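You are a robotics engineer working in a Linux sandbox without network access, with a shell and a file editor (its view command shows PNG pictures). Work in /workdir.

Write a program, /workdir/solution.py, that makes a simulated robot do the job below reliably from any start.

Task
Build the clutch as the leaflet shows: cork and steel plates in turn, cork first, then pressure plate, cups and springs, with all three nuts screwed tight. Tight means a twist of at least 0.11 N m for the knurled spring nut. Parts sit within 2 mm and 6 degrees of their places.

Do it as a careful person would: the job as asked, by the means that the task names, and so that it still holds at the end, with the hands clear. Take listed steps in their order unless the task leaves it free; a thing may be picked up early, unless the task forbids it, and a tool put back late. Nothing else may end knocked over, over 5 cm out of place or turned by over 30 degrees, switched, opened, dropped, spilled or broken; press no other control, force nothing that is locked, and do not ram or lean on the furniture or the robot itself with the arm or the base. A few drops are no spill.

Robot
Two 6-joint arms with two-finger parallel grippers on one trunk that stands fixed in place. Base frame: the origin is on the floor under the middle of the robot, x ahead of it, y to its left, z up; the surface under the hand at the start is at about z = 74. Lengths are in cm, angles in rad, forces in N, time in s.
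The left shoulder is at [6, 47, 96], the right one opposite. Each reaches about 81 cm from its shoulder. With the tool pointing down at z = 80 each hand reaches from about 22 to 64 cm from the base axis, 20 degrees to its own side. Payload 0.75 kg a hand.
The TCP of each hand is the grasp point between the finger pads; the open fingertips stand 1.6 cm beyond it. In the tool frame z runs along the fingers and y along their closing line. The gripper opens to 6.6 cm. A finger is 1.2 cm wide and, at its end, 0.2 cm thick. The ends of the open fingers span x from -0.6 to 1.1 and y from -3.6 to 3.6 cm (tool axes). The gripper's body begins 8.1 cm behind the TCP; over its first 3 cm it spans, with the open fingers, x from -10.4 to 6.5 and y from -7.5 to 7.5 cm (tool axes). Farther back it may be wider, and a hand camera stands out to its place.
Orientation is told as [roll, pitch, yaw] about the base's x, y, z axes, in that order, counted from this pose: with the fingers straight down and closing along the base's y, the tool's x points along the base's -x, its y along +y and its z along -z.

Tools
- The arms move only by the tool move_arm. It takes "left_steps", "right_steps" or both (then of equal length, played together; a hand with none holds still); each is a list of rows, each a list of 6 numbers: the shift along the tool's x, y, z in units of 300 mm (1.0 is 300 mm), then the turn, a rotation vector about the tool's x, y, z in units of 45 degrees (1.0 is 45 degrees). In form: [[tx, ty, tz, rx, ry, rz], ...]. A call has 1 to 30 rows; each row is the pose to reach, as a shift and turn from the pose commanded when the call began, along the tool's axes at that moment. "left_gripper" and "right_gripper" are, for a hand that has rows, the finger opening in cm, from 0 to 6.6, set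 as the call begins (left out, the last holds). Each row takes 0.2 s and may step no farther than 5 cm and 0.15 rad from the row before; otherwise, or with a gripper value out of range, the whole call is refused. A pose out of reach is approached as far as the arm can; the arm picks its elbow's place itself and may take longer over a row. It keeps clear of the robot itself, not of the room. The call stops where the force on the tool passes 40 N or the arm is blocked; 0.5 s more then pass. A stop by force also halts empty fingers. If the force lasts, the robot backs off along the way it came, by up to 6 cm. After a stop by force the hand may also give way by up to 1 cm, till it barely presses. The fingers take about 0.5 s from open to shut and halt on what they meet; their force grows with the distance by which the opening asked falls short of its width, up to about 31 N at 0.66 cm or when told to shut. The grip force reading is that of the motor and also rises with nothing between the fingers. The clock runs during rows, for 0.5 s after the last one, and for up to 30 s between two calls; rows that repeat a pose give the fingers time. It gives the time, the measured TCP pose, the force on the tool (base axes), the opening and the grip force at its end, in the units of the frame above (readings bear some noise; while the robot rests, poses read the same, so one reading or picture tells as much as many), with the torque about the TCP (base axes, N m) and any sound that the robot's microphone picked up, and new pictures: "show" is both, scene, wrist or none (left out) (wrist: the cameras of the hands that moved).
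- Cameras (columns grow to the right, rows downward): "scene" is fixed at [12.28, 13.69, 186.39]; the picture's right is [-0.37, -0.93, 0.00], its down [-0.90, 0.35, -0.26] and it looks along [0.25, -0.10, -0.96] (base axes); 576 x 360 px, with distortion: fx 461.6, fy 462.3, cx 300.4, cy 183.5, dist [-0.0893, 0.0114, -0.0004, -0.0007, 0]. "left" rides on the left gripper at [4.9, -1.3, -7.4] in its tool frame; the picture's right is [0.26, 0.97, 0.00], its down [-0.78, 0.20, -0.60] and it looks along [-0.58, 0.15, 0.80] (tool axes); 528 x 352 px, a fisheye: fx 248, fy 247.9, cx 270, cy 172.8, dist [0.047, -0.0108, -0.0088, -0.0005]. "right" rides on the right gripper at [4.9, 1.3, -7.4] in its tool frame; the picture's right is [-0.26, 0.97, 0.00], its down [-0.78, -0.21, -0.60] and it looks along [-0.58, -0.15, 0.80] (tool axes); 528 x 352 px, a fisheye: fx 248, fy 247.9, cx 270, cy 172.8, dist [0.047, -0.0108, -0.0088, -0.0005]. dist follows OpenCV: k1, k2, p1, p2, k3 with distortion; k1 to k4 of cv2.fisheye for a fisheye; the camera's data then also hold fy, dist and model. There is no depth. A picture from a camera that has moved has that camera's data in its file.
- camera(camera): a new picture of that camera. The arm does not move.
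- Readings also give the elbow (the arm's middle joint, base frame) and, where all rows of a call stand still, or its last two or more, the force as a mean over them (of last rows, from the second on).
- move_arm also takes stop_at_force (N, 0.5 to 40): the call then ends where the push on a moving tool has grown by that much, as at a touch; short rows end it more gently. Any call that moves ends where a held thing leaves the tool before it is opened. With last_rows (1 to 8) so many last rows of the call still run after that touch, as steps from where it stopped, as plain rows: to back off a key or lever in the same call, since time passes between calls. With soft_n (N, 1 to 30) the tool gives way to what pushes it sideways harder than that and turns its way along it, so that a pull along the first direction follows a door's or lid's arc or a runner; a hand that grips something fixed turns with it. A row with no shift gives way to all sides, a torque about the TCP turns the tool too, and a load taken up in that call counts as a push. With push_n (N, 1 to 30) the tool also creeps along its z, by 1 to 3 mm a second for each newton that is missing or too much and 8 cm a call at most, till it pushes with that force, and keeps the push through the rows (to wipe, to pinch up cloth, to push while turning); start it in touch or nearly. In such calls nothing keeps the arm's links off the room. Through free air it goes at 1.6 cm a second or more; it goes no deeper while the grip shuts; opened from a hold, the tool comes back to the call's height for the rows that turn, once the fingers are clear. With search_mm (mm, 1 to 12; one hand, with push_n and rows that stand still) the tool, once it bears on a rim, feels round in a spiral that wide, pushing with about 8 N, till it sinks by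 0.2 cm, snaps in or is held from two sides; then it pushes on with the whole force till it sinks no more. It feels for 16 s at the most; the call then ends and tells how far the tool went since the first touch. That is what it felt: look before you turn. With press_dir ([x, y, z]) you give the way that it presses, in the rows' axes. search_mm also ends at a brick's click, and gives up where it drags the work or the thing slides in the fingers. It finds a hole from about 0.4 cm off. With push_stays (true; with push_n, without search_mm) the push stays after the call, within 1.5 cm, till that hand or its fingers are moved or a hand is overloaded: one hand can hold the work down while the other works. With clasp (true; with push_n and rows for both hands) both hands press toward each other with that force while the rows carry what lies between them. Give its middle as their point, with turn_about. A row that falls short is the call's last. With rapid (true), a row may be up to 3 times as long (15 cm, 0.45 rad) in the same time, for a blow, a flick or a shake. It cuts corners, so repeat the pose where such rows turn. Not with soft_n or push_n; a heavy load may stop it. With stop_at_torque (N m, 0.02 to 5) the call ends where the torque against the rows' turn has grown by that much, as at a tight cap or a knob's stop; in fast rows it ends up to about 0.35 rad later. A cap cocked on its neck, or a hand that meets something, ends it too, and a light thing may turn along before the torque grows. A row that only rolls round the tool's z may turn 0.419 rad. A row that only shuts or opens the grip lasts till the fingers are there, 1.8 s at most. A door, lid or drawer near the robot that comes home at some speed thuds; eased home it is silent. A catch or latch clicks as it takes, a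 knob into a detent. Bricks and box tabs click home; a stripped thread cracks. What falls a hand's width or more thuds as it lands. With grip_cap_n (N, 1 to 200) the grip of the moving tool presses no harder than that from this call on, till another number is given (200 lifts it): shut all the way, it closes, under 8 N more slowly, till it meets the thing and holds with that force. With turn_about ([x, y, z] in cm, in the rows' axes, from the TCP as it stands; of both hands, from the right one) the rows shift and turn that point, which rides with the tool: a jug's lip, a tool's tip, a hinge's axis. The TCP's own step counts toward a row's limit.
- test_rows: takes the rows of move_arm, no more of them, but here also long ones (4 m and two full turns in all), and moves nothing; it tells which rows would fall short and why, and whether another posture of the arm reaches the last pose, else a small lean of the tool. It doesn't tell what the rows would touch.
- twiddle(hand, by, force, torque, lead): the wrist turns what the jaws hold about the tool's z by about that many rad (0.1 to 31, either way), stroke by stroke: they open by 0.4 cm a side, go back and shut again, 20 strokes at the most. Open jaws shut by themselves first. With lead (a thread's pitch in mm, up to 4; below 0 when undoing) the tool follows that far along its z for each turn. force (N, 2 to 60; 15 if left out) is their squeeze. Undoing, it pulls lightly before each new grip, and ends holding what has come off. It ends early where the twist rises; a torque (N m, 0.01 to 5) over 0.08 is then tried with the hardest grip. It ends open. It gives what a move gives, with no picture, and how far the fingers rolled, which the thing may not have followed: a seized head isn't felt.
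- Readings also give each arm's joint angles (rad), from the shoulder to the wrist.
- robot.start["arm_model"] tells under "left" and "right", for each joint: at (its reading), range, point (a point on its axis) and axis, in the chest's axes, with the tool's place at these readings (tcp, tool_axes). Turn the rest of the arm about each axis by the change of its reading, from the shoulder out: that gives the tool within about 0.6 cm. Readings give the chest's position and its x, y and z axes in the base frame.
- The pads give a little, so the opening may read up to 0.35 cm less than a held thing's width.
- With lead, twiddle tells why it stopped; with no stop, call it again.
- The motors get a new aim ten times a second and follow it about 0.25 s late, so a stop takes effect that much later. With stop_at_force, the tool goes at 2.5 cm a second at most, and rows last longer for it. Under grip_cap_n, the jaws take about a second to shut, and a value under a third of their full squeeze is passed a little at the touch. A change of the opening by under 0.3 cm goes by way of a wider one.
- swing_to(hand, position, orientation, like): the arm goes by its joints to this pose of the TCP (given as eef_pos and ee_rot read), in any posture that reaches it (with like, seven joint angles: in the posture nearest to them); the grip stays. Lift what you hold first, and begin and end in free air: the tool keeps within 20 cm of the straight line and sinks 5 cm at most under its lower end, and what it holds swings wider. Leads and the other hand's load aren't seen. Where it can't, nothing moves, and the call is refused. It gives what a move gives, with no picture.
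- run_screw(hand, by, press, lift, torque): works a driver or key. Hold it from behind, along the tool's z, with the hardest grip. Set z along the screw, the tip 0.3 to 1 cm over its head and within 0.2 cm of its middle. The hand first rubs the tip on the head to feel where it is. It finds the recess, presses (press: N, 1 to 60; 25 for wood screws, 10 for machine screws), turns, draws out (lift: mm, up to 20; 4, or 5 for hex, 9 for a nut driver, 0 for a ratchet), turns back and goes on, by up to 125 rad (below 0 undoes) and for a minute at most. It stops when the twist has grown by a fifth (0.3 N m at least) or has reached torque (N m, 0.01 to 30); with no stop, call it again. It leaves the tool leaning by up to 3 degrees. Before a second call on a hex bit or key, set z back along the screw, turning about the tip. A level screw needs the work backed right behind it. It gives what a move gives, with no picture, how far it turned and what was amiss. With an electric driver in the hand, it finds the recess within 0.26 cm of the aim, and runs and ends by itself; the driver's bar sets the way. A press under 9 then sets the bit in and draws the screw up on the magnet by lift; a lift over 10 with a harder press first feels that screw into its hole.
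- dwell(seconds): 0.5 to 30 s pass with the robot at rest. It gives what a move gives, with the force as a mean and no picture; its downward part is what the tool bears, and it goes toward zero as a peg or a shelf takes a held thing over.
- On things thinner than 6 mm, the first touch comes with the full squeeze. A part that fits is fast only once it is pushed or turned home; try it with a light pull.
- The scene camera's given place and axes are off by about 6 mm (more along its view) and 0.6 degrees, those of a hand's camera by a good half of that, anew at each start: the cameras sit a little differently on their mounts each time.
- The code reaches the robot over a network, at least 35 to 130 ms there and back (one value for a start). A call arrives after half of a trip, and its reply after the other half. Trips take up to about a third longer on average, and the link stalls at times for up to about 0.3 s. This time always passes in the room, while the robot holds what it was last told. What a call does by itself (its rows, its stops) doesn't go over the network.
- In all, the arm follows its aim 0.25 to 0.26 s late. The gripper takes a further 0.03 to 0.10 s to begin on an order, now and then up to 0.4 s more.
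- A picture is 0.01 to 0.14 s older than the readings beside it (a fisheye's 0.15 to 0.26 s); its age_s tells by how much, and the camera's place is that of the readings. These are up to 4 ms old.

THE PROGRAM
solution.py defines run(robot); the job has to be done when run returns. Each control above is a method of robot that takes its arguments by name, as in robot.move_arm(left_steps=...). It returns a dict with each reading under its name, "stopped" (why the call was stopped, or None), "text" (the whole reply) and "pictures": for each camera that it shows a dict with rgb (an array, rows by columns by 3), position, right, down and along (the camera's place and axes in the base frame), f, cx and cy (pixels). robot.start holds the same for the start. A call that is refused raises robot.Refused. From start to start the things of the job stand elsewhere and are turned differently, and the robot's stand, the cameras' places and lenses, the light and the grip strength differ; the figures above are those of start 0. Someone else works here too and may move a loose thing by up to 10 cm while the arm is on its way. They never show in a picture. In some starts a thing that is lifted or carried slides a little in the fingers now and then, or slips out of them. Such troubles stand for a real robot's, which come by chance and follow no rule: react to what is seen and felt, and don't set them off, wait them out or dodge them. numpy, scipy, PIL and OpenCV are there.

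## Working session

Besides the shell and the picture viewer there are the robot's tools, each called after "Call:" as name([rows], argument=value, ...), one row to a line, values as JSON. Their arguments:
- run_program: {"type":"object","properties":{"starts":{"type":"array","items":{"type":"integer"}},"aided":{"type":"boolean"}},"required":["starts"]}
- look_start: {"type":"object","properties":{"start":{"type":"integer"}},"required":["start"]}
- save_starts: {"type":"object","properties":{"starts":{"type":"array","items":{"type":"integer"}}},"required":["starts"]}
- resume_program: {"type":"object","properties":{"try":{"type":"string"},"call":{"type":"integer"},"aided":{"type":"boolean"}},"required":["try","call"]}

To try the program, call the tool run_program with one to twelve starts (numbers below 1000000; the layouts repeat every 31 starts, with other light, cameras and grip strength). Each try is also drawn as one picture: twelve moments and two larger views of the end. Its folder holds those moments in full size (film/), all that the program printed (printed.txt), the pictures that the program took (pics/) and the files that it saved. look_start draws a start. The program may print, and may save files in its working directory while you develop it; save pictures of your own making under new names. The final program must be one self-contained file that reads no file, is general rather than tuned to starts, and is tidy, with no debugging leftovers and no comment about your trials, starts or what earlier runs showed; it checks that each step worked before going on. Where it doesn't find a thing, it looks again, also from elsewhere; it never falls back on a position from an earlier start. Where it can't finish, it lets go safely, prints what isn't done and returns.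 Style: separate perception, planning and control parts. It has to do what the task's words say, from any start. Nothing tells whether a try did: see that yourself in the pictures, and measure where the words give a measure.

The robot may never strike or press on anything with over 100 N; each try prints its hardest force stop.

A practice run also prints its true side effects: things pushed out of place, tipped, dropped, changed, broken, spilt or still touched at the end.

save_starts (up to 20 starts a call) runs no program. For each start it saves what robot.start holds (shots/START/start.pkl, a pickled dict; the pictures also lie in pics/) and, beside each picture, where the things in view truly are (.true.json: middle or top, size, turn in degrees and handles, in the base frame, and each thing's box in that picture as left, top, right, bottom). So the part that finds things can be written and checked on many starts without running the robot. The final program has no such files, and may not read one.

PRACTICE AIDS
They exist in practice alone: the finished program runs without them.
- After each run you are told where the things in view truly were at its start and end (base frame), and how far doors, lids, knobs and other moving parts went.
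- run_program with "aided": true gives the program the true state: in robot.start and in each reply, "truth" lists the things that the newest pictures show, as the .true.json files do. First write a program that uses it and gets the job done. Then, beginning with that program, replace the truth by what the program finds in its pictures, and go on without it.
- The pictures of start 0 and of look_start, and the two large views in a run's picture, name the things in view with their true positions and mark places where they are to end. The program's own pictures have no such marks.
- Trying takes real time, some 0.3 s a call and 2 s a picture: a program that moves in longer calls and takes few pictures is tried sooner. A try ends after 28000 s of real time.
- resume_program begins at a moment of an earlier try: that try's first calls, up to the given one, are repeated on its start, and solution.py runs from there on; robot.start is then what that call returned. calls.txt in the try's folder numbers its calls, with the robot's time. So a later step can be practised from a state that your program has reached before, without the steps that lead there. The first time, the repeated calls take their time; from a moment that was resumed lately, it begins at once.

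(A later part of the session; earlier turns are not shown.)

View /workdir/runs/036_start425/film.png

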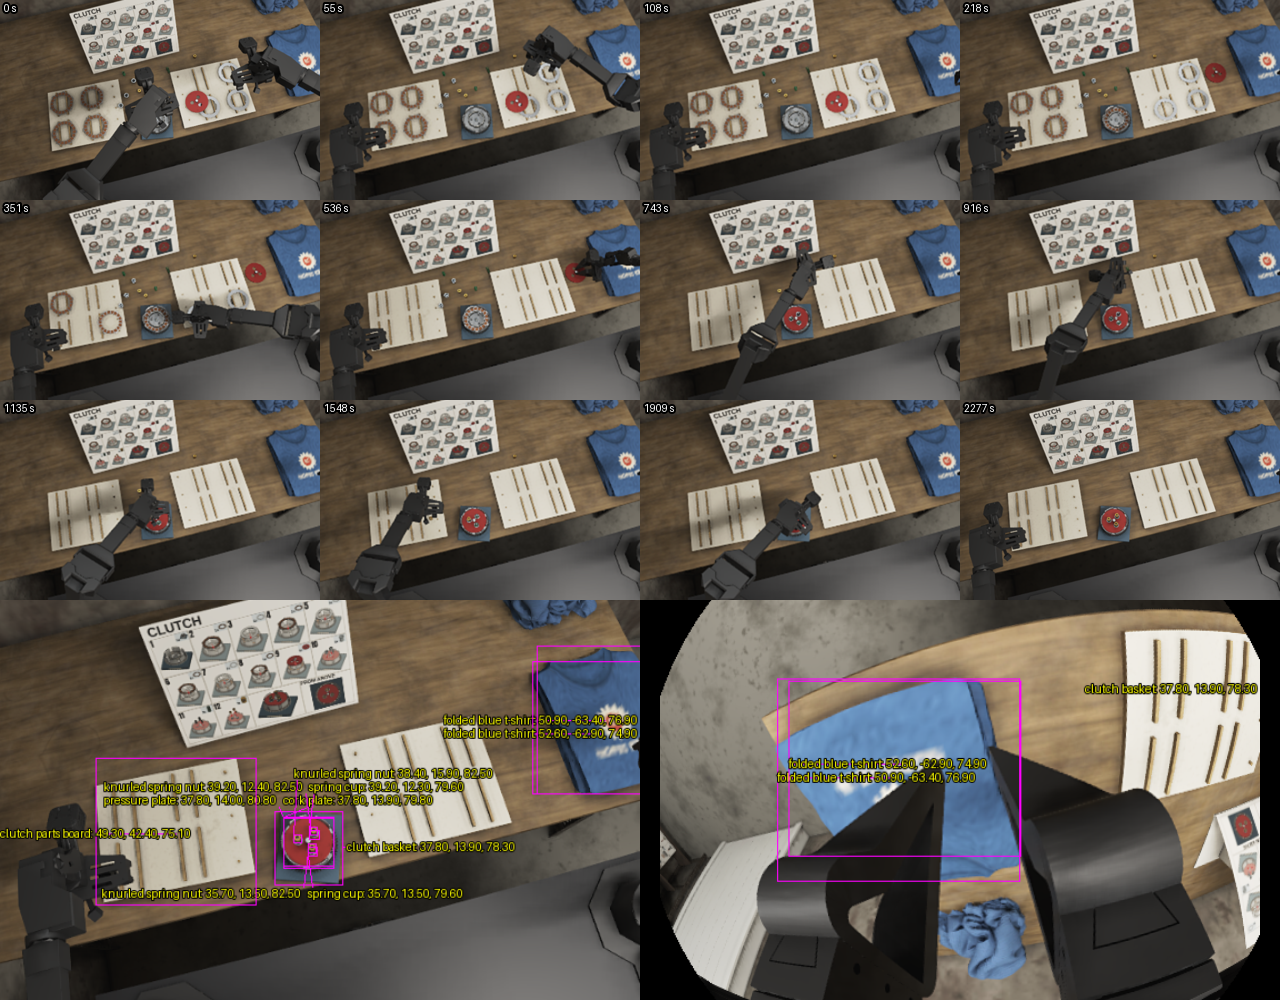

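View /workdir/runs/036_start417/film.png

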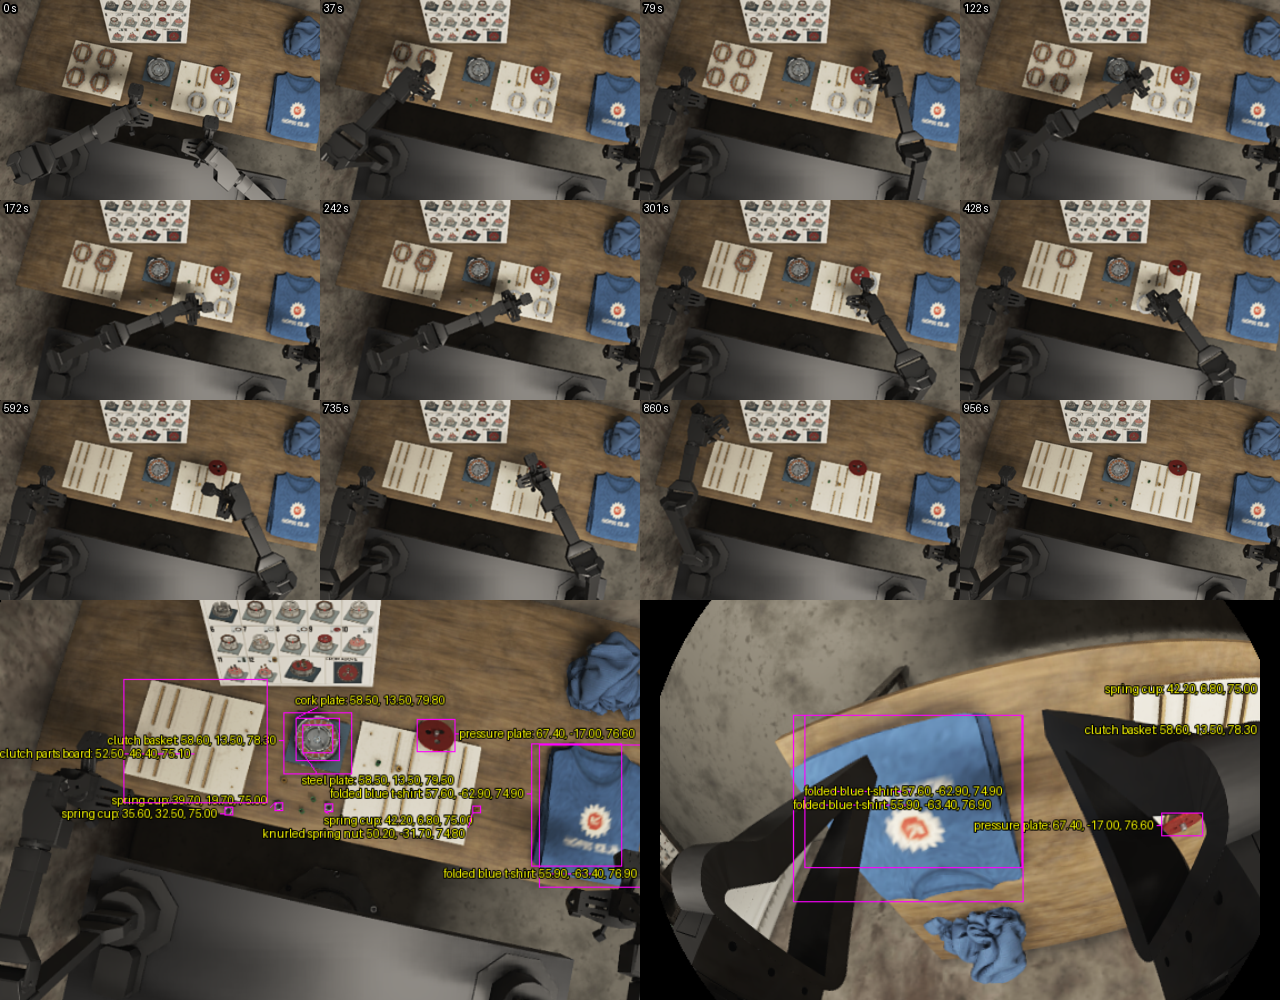

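```bash
cd /workdir && cat src/n_fit.py && sed -n 200,400p src/e_scene.py
```

```text
# --------------------------------------------------------------------------
# Control: putting a part into the basket
# --------------------------------------------------------------------------

class Fitter:
    """Brings the held part to its seat, by what the hand's camera sees of the part and the basket."""

    SPIRAL = np.r_[0, np.linspace(0.2, 0.55, 20), 0.4, 0.3, 0.15, 0, 0]
    OVER_STUDS, OVER_WALL = Basket.stud_top + 0.7, Basket.wall_top + 0.55

    def __init__(self, worker):
        self.worker, self.scene, self.planner = worker, worker.scene, worker.planner

    def over_seat(self, seat, height=None):
        """The tool's pose for letting the held part go, or with the part's lowest point at another height over that."""
        load = self.worker.load
        place = self.planner.release(seat, load.true_hold())
        if height is not None:
            place = raised(place, height - apply(place, load.shape.extent())[:, 2].min())
        return self.scene.basket.pose @ place @ inverse(load.held)

    def check_aim(self, settled):
        load = self.worker.load
        seen = self.scene.refit_basket(self.worker.check_load(), [load.part], settled)
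        note('  in basket', tell(inverse(self.scene.basket.pose) @ load.part.pose))
        return seen

    def line_up(self, seat, height, settled, known=True):
        """Centres the held part at a height; unless the basket's place is `known`, the basket must be seen."""
        arm, load = self.worker.arm, self.worker.load
        arm.edge(self.over_seat(seat, height), load.foot(), rest=1, show="wrist")
        if not self.check_aim(settled) and not known:
            self.scene.basket_lost = True
            raise Setback("the basket is not where it was")
        arm.settle(self.over_seat(seat, height), load.foot(), 0.1, 3)
        note('lined', arm.miss(self.over_seat(seat, height), load.foot()))

    def bring(self, seat):
        """Brings the held part to just over the studs, and gives its seat in the turn in which it is to go down."""
        worker = self.worker
        turned = self.planner.in_basket(worker.arm.hand, worker.load.true_hold(), seat)[1]
        if turned is None:
            raise Setback("the %s does not fit in as it is held" % seat.shape.name)
        self.planner.attempt = self.over_seat(turned, 12.0)
        worker.go(self.over_seat(turned, 12.0), **SEE)
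        seen = self.check_aim(False)
        worker.arm.glide(self.over_seat(turned, 10.2), 1.0)
        self.line_up(turned, self.OVER_STUDS, False, seen)
        return turned

    def back_off(self, seat, above):
        """Lifts a held part that did not go in, and aims it anew."""
        self.worker.arm.glide(self.over_seat(seat, above + 1.0), 0.7, **SEE)
        self.worker.check_load(firm=False)
        inside = above < self.OVER_STUDS
        self.line_up(seat, above, inside, inside)

    def feel_in(self, tool):
        """Presses the held part lightly on what it has met, and moves it in a spiral about its place."""
        arm, foot = self.worker.arm, self.worker.load.foot()
        arm.stir(tool, foot, [(-arm.miss(tool, foot)[2] - 0.6) * UP] * len(self.SPIRAL), self.SPIRAL)
        note('felt in', arm.miss(tool, foot))

    def work_down(self, seat, above, height=None):
        """Lowers the held part past an edge, on which it may catch."""
        arm, load = self.worker.arm, self.worker.load
        for count in range(4):
            if count:
                self.back_off(seat, above)
            tool = self.over_seat(seat, height)
            if not arm.descend(tool, load.foot()):
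                self.feel_in(tool)
                if not arm.descend(tool, load.foot()):
                    continue
            note('lowered', arm.miss(tool, load.foot()))
            return
        raise Setback("the %s does not go down" % load.shape.name)

    def insert(self, seat):
        seat = self.bring(seat)
        if isinstance(seat.shape, Sleeve):
            self.work_down(seat, self.OVER_STUDS, self.OVER_WALL + 0.1)
        self.line_up(seat, self.OVER_WALL, True)
        self.work_down(seat, self.OVER_WALL)
        if isinstance(seat.shape, SteelPlate):
            self.hook(self.over_seat(seat))
        self.leave(Planner.HOVER)

    def hook(self, tool):
        """Draws the dipped side of a held steel plate against the hub, which gives the other side room to fall."""
        arm, load = self.worker.arm, self.worker.load
        outward = unit((apply(tool, load.hold.pinch) - apply(tool, load.foot())) * (1, 1, 0))
        arm.edge(shifted(tool, 0.38 * outward - arm.miss(tool, load.hold.pinch)[2] * UP), load.hold.pinch, rest=1)
        note('hooked', arm.miss(tool, load.hold.pinch), outward)

    def leave(self, height):
        """Lets the held part go in the basket."""
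        self.scene.seat_unchecked = True
        self.worker.let_go()
        self.worker.rise(height)

    def find_in_seat(self, seat, picture):
        """The pose in the basket of the part at a seat, or None if it is not seen; and whether it sits right."""
        scene = self.scene
        if not picture:
            return None, False
        scene.refit_basket(picture, [Thing(seat.shape, scene.basket.pose @ seat.pose)])
        place = scene.seat_fit(picture, seat)
        if place is None:
            note('LAID', seat.shape.name, 'not seen')
            return None, False
        hang = place[2, 3] - seat.pose[2, 3] + 0.75 * seat.shape.size * np.sin(lean_of(place))
        note('LAID', seat.shape.name, 'hang %.2f' % hang, tell(place), 'want', tell(seat.pose), true_near(seat.shape, scene.basket.pose @ place), true_near(Basket, scene.basket.pose))
        return place, hang < seat.shape.most_hang

    def ease_in(self, seat, place, depth):
        """Sets the shut fingers on the highest side of a part that hangs; they sink to a depth, stir it and turn it.

        On a steel plate they also draw outward, since its inner edge is what hangs on the hub.
        """
        worker, frame, shape = self.worker, self.scene.basket.pose, seat.shape
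        radius, drift, circle = (4.1, 0.5, 0.3) if isinstance(shape, SteelPlate) else (shape.touch_radius, 0.0, 0.45)
        bearing = np.arctan2(-place[1, 2], -place[0, 2])
        twist = wrap(yaw_of(seat.pose) - yaw_of(place), 2 * np.pi / shape.symmetry) if shape.symmetry else 0.0
        top = place[:3, 3] + shape.top * isinstance(shape, Sleeve) * UP
        point = top + radius * (heading(bearing) + np.tan(lean_of(place)) * UP)
        hand, tool = self.planner.touch(point)
        worker.use(hand)
        worker.go(raised(tool, Planner.HOVER), gap=0, **SEE)
        self.scene.refit_basket(worker.picture(), [Thing(shape, frame @ place)])
        arm, tool = worker.arm, self.scene.basket.pose @ inverse(frame) @ tool
        arm.glide(raised(tool, 1.6), 1.0)
        arm.descend(raised(tool, 0.4), TIP)
        rows, bearing = np.arange(52), bearing + yaw_of(frame)
        shifts = [(radius + outward) * heading(bearing + angle) - radius * heading(bearing) + height * UP
                  for angle, outward, height in zip(np.interp(rows, (20, 48), (0, 1.2 * twist)),
                                                    np.interp(rows, (14, 48), (0, drift)),
                                                    np.interp(rows, (0, 24, 51), (0.3, 0.1 - depth, -depth)))]
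        arm.stir(tool, TIP, shifts, np.full(len(rows), circle))
        note('eased twist %.0f' % (twist / DEG), arm.miss(tool, TIP))
        worker.rise()

    def check_seat(self, seat, picture):
        """Makes sure that a seat is filled; a part that hangs over it is eased in, or left to be taken again."""
        scene, shape, eased, unseen = self.scene, seat.shape, 0, 0
        if self.find_in_seat(seat, picture)[1]:
            return
        for spin in (0, 1.3, -1.3) * 3:
            place, sits = self.find_in_seat(
                seat, self.worker.look(apply(scene.basket.pose, seat.pose[:3, 3]), shape.close_look, spin, 0.35))
            if sits:
                return
            unseen = unseen + 1 if place is None else 0
            if unseen == 3:
                scene.leads.append(Thing(shape, scene.basket.pose))
                scene.seat_unchecked = False
                raise Setback("no %s is in its place" % shape.name)
            if place is not None:
                part = Thing(shape, scene.basket.pose @ place)
                if (eased >= 2 or apart(place, seat.pose) > 0.6) and self.planner.grasps(part, part.pose):
                    scene.parts.append(part)
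                    scene.seat_unchecked = False
                    raise Setback("the %s hangs over its place" % shape.name)
                self.ease_in(seat, place, min(0.45 + 0.15 * eased, 0.8))
                eased += 1
        raise Impasse("the %s does not sit in its place" % shape.name)


            fits = [nearby_fit(picture, shape, place, prior, reach) for reach in (0.3, 1.0)]
            fits += find_plates(picture, shape, place[:3, 3], 1.5, 2, prior)
            fit = best_turned(picture, shape, max(fits, key=merit), prior)
            expected = any(apart(fit.pose, slot) < 1 for slot in self.bare_slots(shape))
        else:
            expected = False
            levels = {self.support(place[:3, 3] + 1.5 * heading(k * np.pi / 2)) for k in range(4)}
            fit = find_sleeve(picture, shape, [picture.on_level(picture.project(place[:3, 3]), level + 1) - UP
                                               for level in levels], self.support)
        note('identify', shape.name, tell(fit.pose), '%.2f %d' % (fit.support, fit.count), true_near(shape, fit.pose))
        return fit.pose if is_there(picture, shape, fit, expected) else None

    def local_fit(self, picture, shape, last, reach):
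        """Fits a loose part within reach of its last place."""
        if isinstance(shape, Plate):
            prior = doubt(0.5, 0.2, 1.5, 4)
            return best_turned(picture, shape, nearby_fit(picture, shape, last, prior, reach), prior)
        height = self.support(last[:3, 3]) + (shape.rests()[-1][2, 3] if is_lying(last) else shape.top)
        guess = raised(last, height - last[2, 3]) if abs(height - last[2, 3]) < 0.5 else last
        return resting_fit(picture, shape, best_slid(picture, shape, guess, reach, 0.1)[1])

    def refit(self, picture, part, reach):
        """The pose of a part within reach of its last place, or None if it is not there."""
        fit = self.local_fit(picture, part.shape, part.pose, reach)
        note('sight', part.shape.name, tell(fit.pose), '%.2f %d' % (fit.support, fit.count), fit.pose[:3, 3] - part.pose[:3, 3], true_near(part.shape, fit.pose))
        return fit.pose if is_there(picture, part.shape, fit, expected=True) else None

    def agreed_pose(self, pictures, shape, places):
        """Of the poses that pictures gave for a small part, the one they bear out best; None if only one does."""
        fits = [[self.local_fit(picture, shape, place, 0.5) for picture in pictures] for place in places]
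        best = np.argmax([0.1 * sum(place[:3, 2] @ other[:3, 2] > 0.9 for other in places)
                          + sum(likelihood(picture, shape, fit) for picture, fit in zip(pictures, row))
                          for place, row in zip(places, fits)])
        witnesses = sum(is_there(picture, shape, fit, expected=True) for picture, fit in zip(pictures, fits[best]))
        return places[best] if witnesses >= min(2, len(pictures)) else None

    def refit_held(self, picture, tool, shape, held, firm):
        """Fits a part in the fingers anew; if it was `firm` there, only clear signs show that it has slid."""
        spreads = np.array([0.25, 0.06, 0.2, 1.5 * DEG, 3 * DEG, 1.5 * DEG])
        prior, passes = in_axes(np.diag(spreads ** -2), held[:3, :3]), (2, 1.5, 1, 0.8, 0.7)
        steps = np.arange(-0.5, 0.51, 0.1)
        poses = np.array([tool @ pose(None, (x, 0, z)) @ held for x in steps for z in steps[1::2]])
        start = poses[np.argmax(edge_scores(picture, shape, poses, 1.5))]
        loose = best_turned(picture, shape, fit_shape(picture, shape, tool @ held, prior, passes, start), prior)
        if not firm:
            return loose
        tight = fit_shape(picture, shape, tool @ held, 12 * prior, passes[2:])
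        return loose if loose.support > tight.support + 0.07 else tight

    def refit_basket(self, picture, screens=(), settled=False):
        """Fits the basket anew, and tells whether it is there; if `settled` it was just seen from about here."""
        basket = self.basket
        shape = Screened(basket.shape, basket.pose, screens, picture.camera)
        if settled:
            fit = fit_shape(picture, shape, basket.pose, doubt(0.08, 0.08, 0.3, 0.4), (1.5, 1, 0.8, 0.7))
        else:
            fit = nearby_fit(picture, shape, basket.pose, doubt(0.3, 0.2, 0.5, 1))
        if not settled and fit.support < 0.45:
            poses = slid(basket.pose, 1.6, 0.2, np.arange(-10, 11, 2.5) * DEG)
            start = poses[np.argmax(edge_scores(picture, shape, poses, 2))]
            wide = nearby_fit(picture, shape, start, doubt(0.3, 0.2, 0.5, 2), 0.3)
            fit = wide if merit(wide) > merit(fit) + 0.04 else fit
        note('  basket', '%.2f %d' % (fit.support, fit.count), tell(fit.pose), true_near(Basket, fit.pose))
        if fit.support > 0.36 and fit.count > 25:
            basket.pose = fit.pose
        return basket.pose is fit.pose

    def seat_fit(self, picture, seat):
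        """The pose in the basket's frame of a part at or over its seat, level or tipped; None if it is not there."""
        shape, frame = seat.shape, self.basket.pose
        if isinstance(shape, Spring):
            places = [raised(seat.pose, rise) for rise in (0, Cup.length - Cup.floor)]
            seated, hanging = (coils_round(picture, shape, frame @ place) for place in places)
            return places[int(hanging)] if seated else None
        if isinstance(shape, Plate):
            hub, wall = (max(top + shape.thick - seat.pose[2, 3], 0.35) for top in (Basket.hub_top, Basket.wall_top))
            tipped = [(0.63 * hub, hub / 7.8)] if isinstance(shape, SteelPlate) else [(0.5 * wall, wall / 10.3)]
            guesses = [raised(seat.pose, rise) for rise in (0, hub, wall)] + [
                raised(pose(turn(tilt * heading(k * np.pi / 3))) @ pose(seat.pose[:3, :3]), seat.pose[2, 3] + rise)
                for k in range(6) for rise, tilt in tipped + [((hub + wall) / 2, (wall - hub) / 8.3)]]
            astray = find_plates(picture, shape, apply(frame, (0, 0, Basket.wall_top)), 2.5, 2, doubt(0.4, 0.5, 6, 4))
            guesses += [inverse(frame) @ fit.pose for fit in astray if apart(fit.pose, frame) < 3]
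            prior = doubt(0.2, 0.2, 2, 3)
        else:
            rises = (-0.9, -0.6, -0.3) if isinstance(shape, Nut) else np.arange(0, 4.1, 0.4)
            guesses = [raised(seat.pose, rise) for rise in rises]
            prior = doubt(0.1, 0.3, 2, 1)
        fits = [screened_fit(picture, shape, frame @ guess, prior, [self.basket]) for guess in guesses]
        note('  seat fits', np.array([merit(fit) for fit in fits]))
        fit = best_turned(picture, shape, max(fits, key=merit), prior, [self.basket])
        note('  seat fit', tell(inverse(frame) @ fit.pose), '%.2f %d' % (fit.support, fit.count))
        return inverse(frame) @ fit.pose if is_mounted(picture, shape, fit, self.basket) else None
```

```bash
cd /workdir && cat > dev/sheet.py <<'EOF'
import sys,glob,cv2,numpy as np,os
d=sys.argv[1]; a,b=int(sys.argv[2]),int(sys.argv[3]); step=int(sys.argv[4]) if len(sys.argv)>4 else 1; cols=int(sys.argv[5]) if len(sys.argv)>5 else 4
T={int(l.split()[0]):l.split()[1] for l in open(d+'/calls.txt')}
ps=sorted((int(os.path.basename(p).split('_')[0]),p) for p in glob.glob(d+'/pics/*.png'))
print(len(ps),ps[-1][0])
ps=[(n,p) for n,p in ps if a<=n<=b][::step]
tiles=[]
w=1920//cols
for n,p in ps:
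    im=cv2.resize(cv2.imread(p),(w,w*2//3),interpolation=cv2.INTER_AREA if w<528 else cv2.INTER_CUBIC); cv2.putText(im,'%d %s %s'%(n,p[-9:-4],T.get(n,'')),(5,18),0,0.55,(0,255,255),2); tiles.append(im)
while len(tiles)%cols: tiles.append(tiles[0]*0)
cv2.imwrite('v/a.png',np.vstack([np.hstack(tiles[i:i+cols]) for i in range(0,len(tiles),cols)]))
print([n for n,p in ps])
EOF
python3 dev/sheet.py runs/036_start425 1090 1200 2 3
```

```text
387 1212
[1095, 1105, 1117, 1127, 1142, 1156, 1169, 1181, 1194]
```

View /workdir/v/a.png

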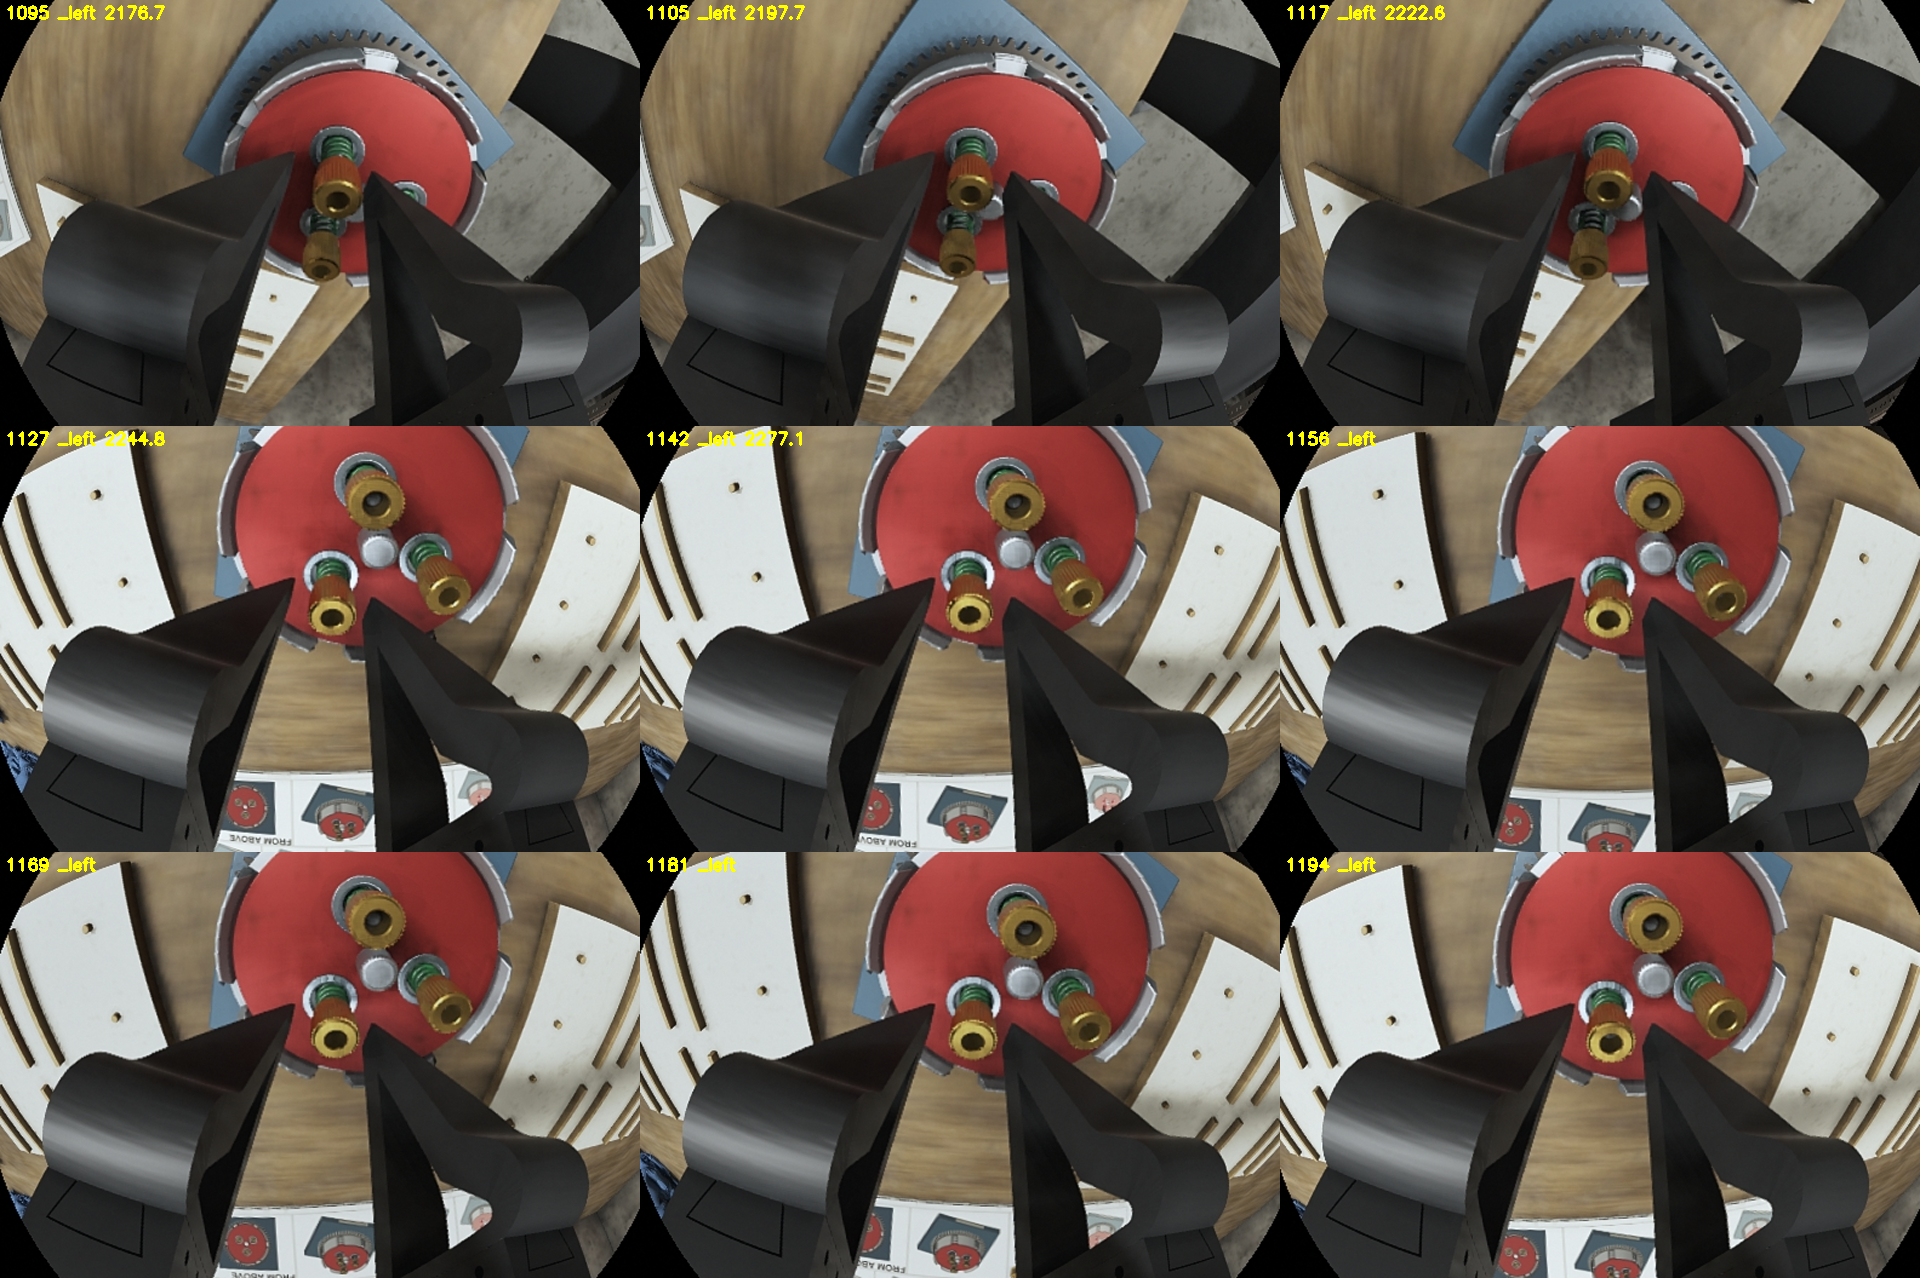

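```bash
cd /workdir && awk '$2>290 && $2<440 {print $1}' runs/036_start417/calls.txt | sed -n '1p;$p'; python3 dev/sheet.py runs/036_start417 135 215 1 6
```

```text
132
208
261 447
[135, 137, 139, 144, 145, 146, 152, 153, 155, 158, 164, 166, 168, 174, 175, 176, 177, 178, 179, 181, 186, 187, 191, 194, 195, 200, 201, 203, 204, 213, 214, 215]
```

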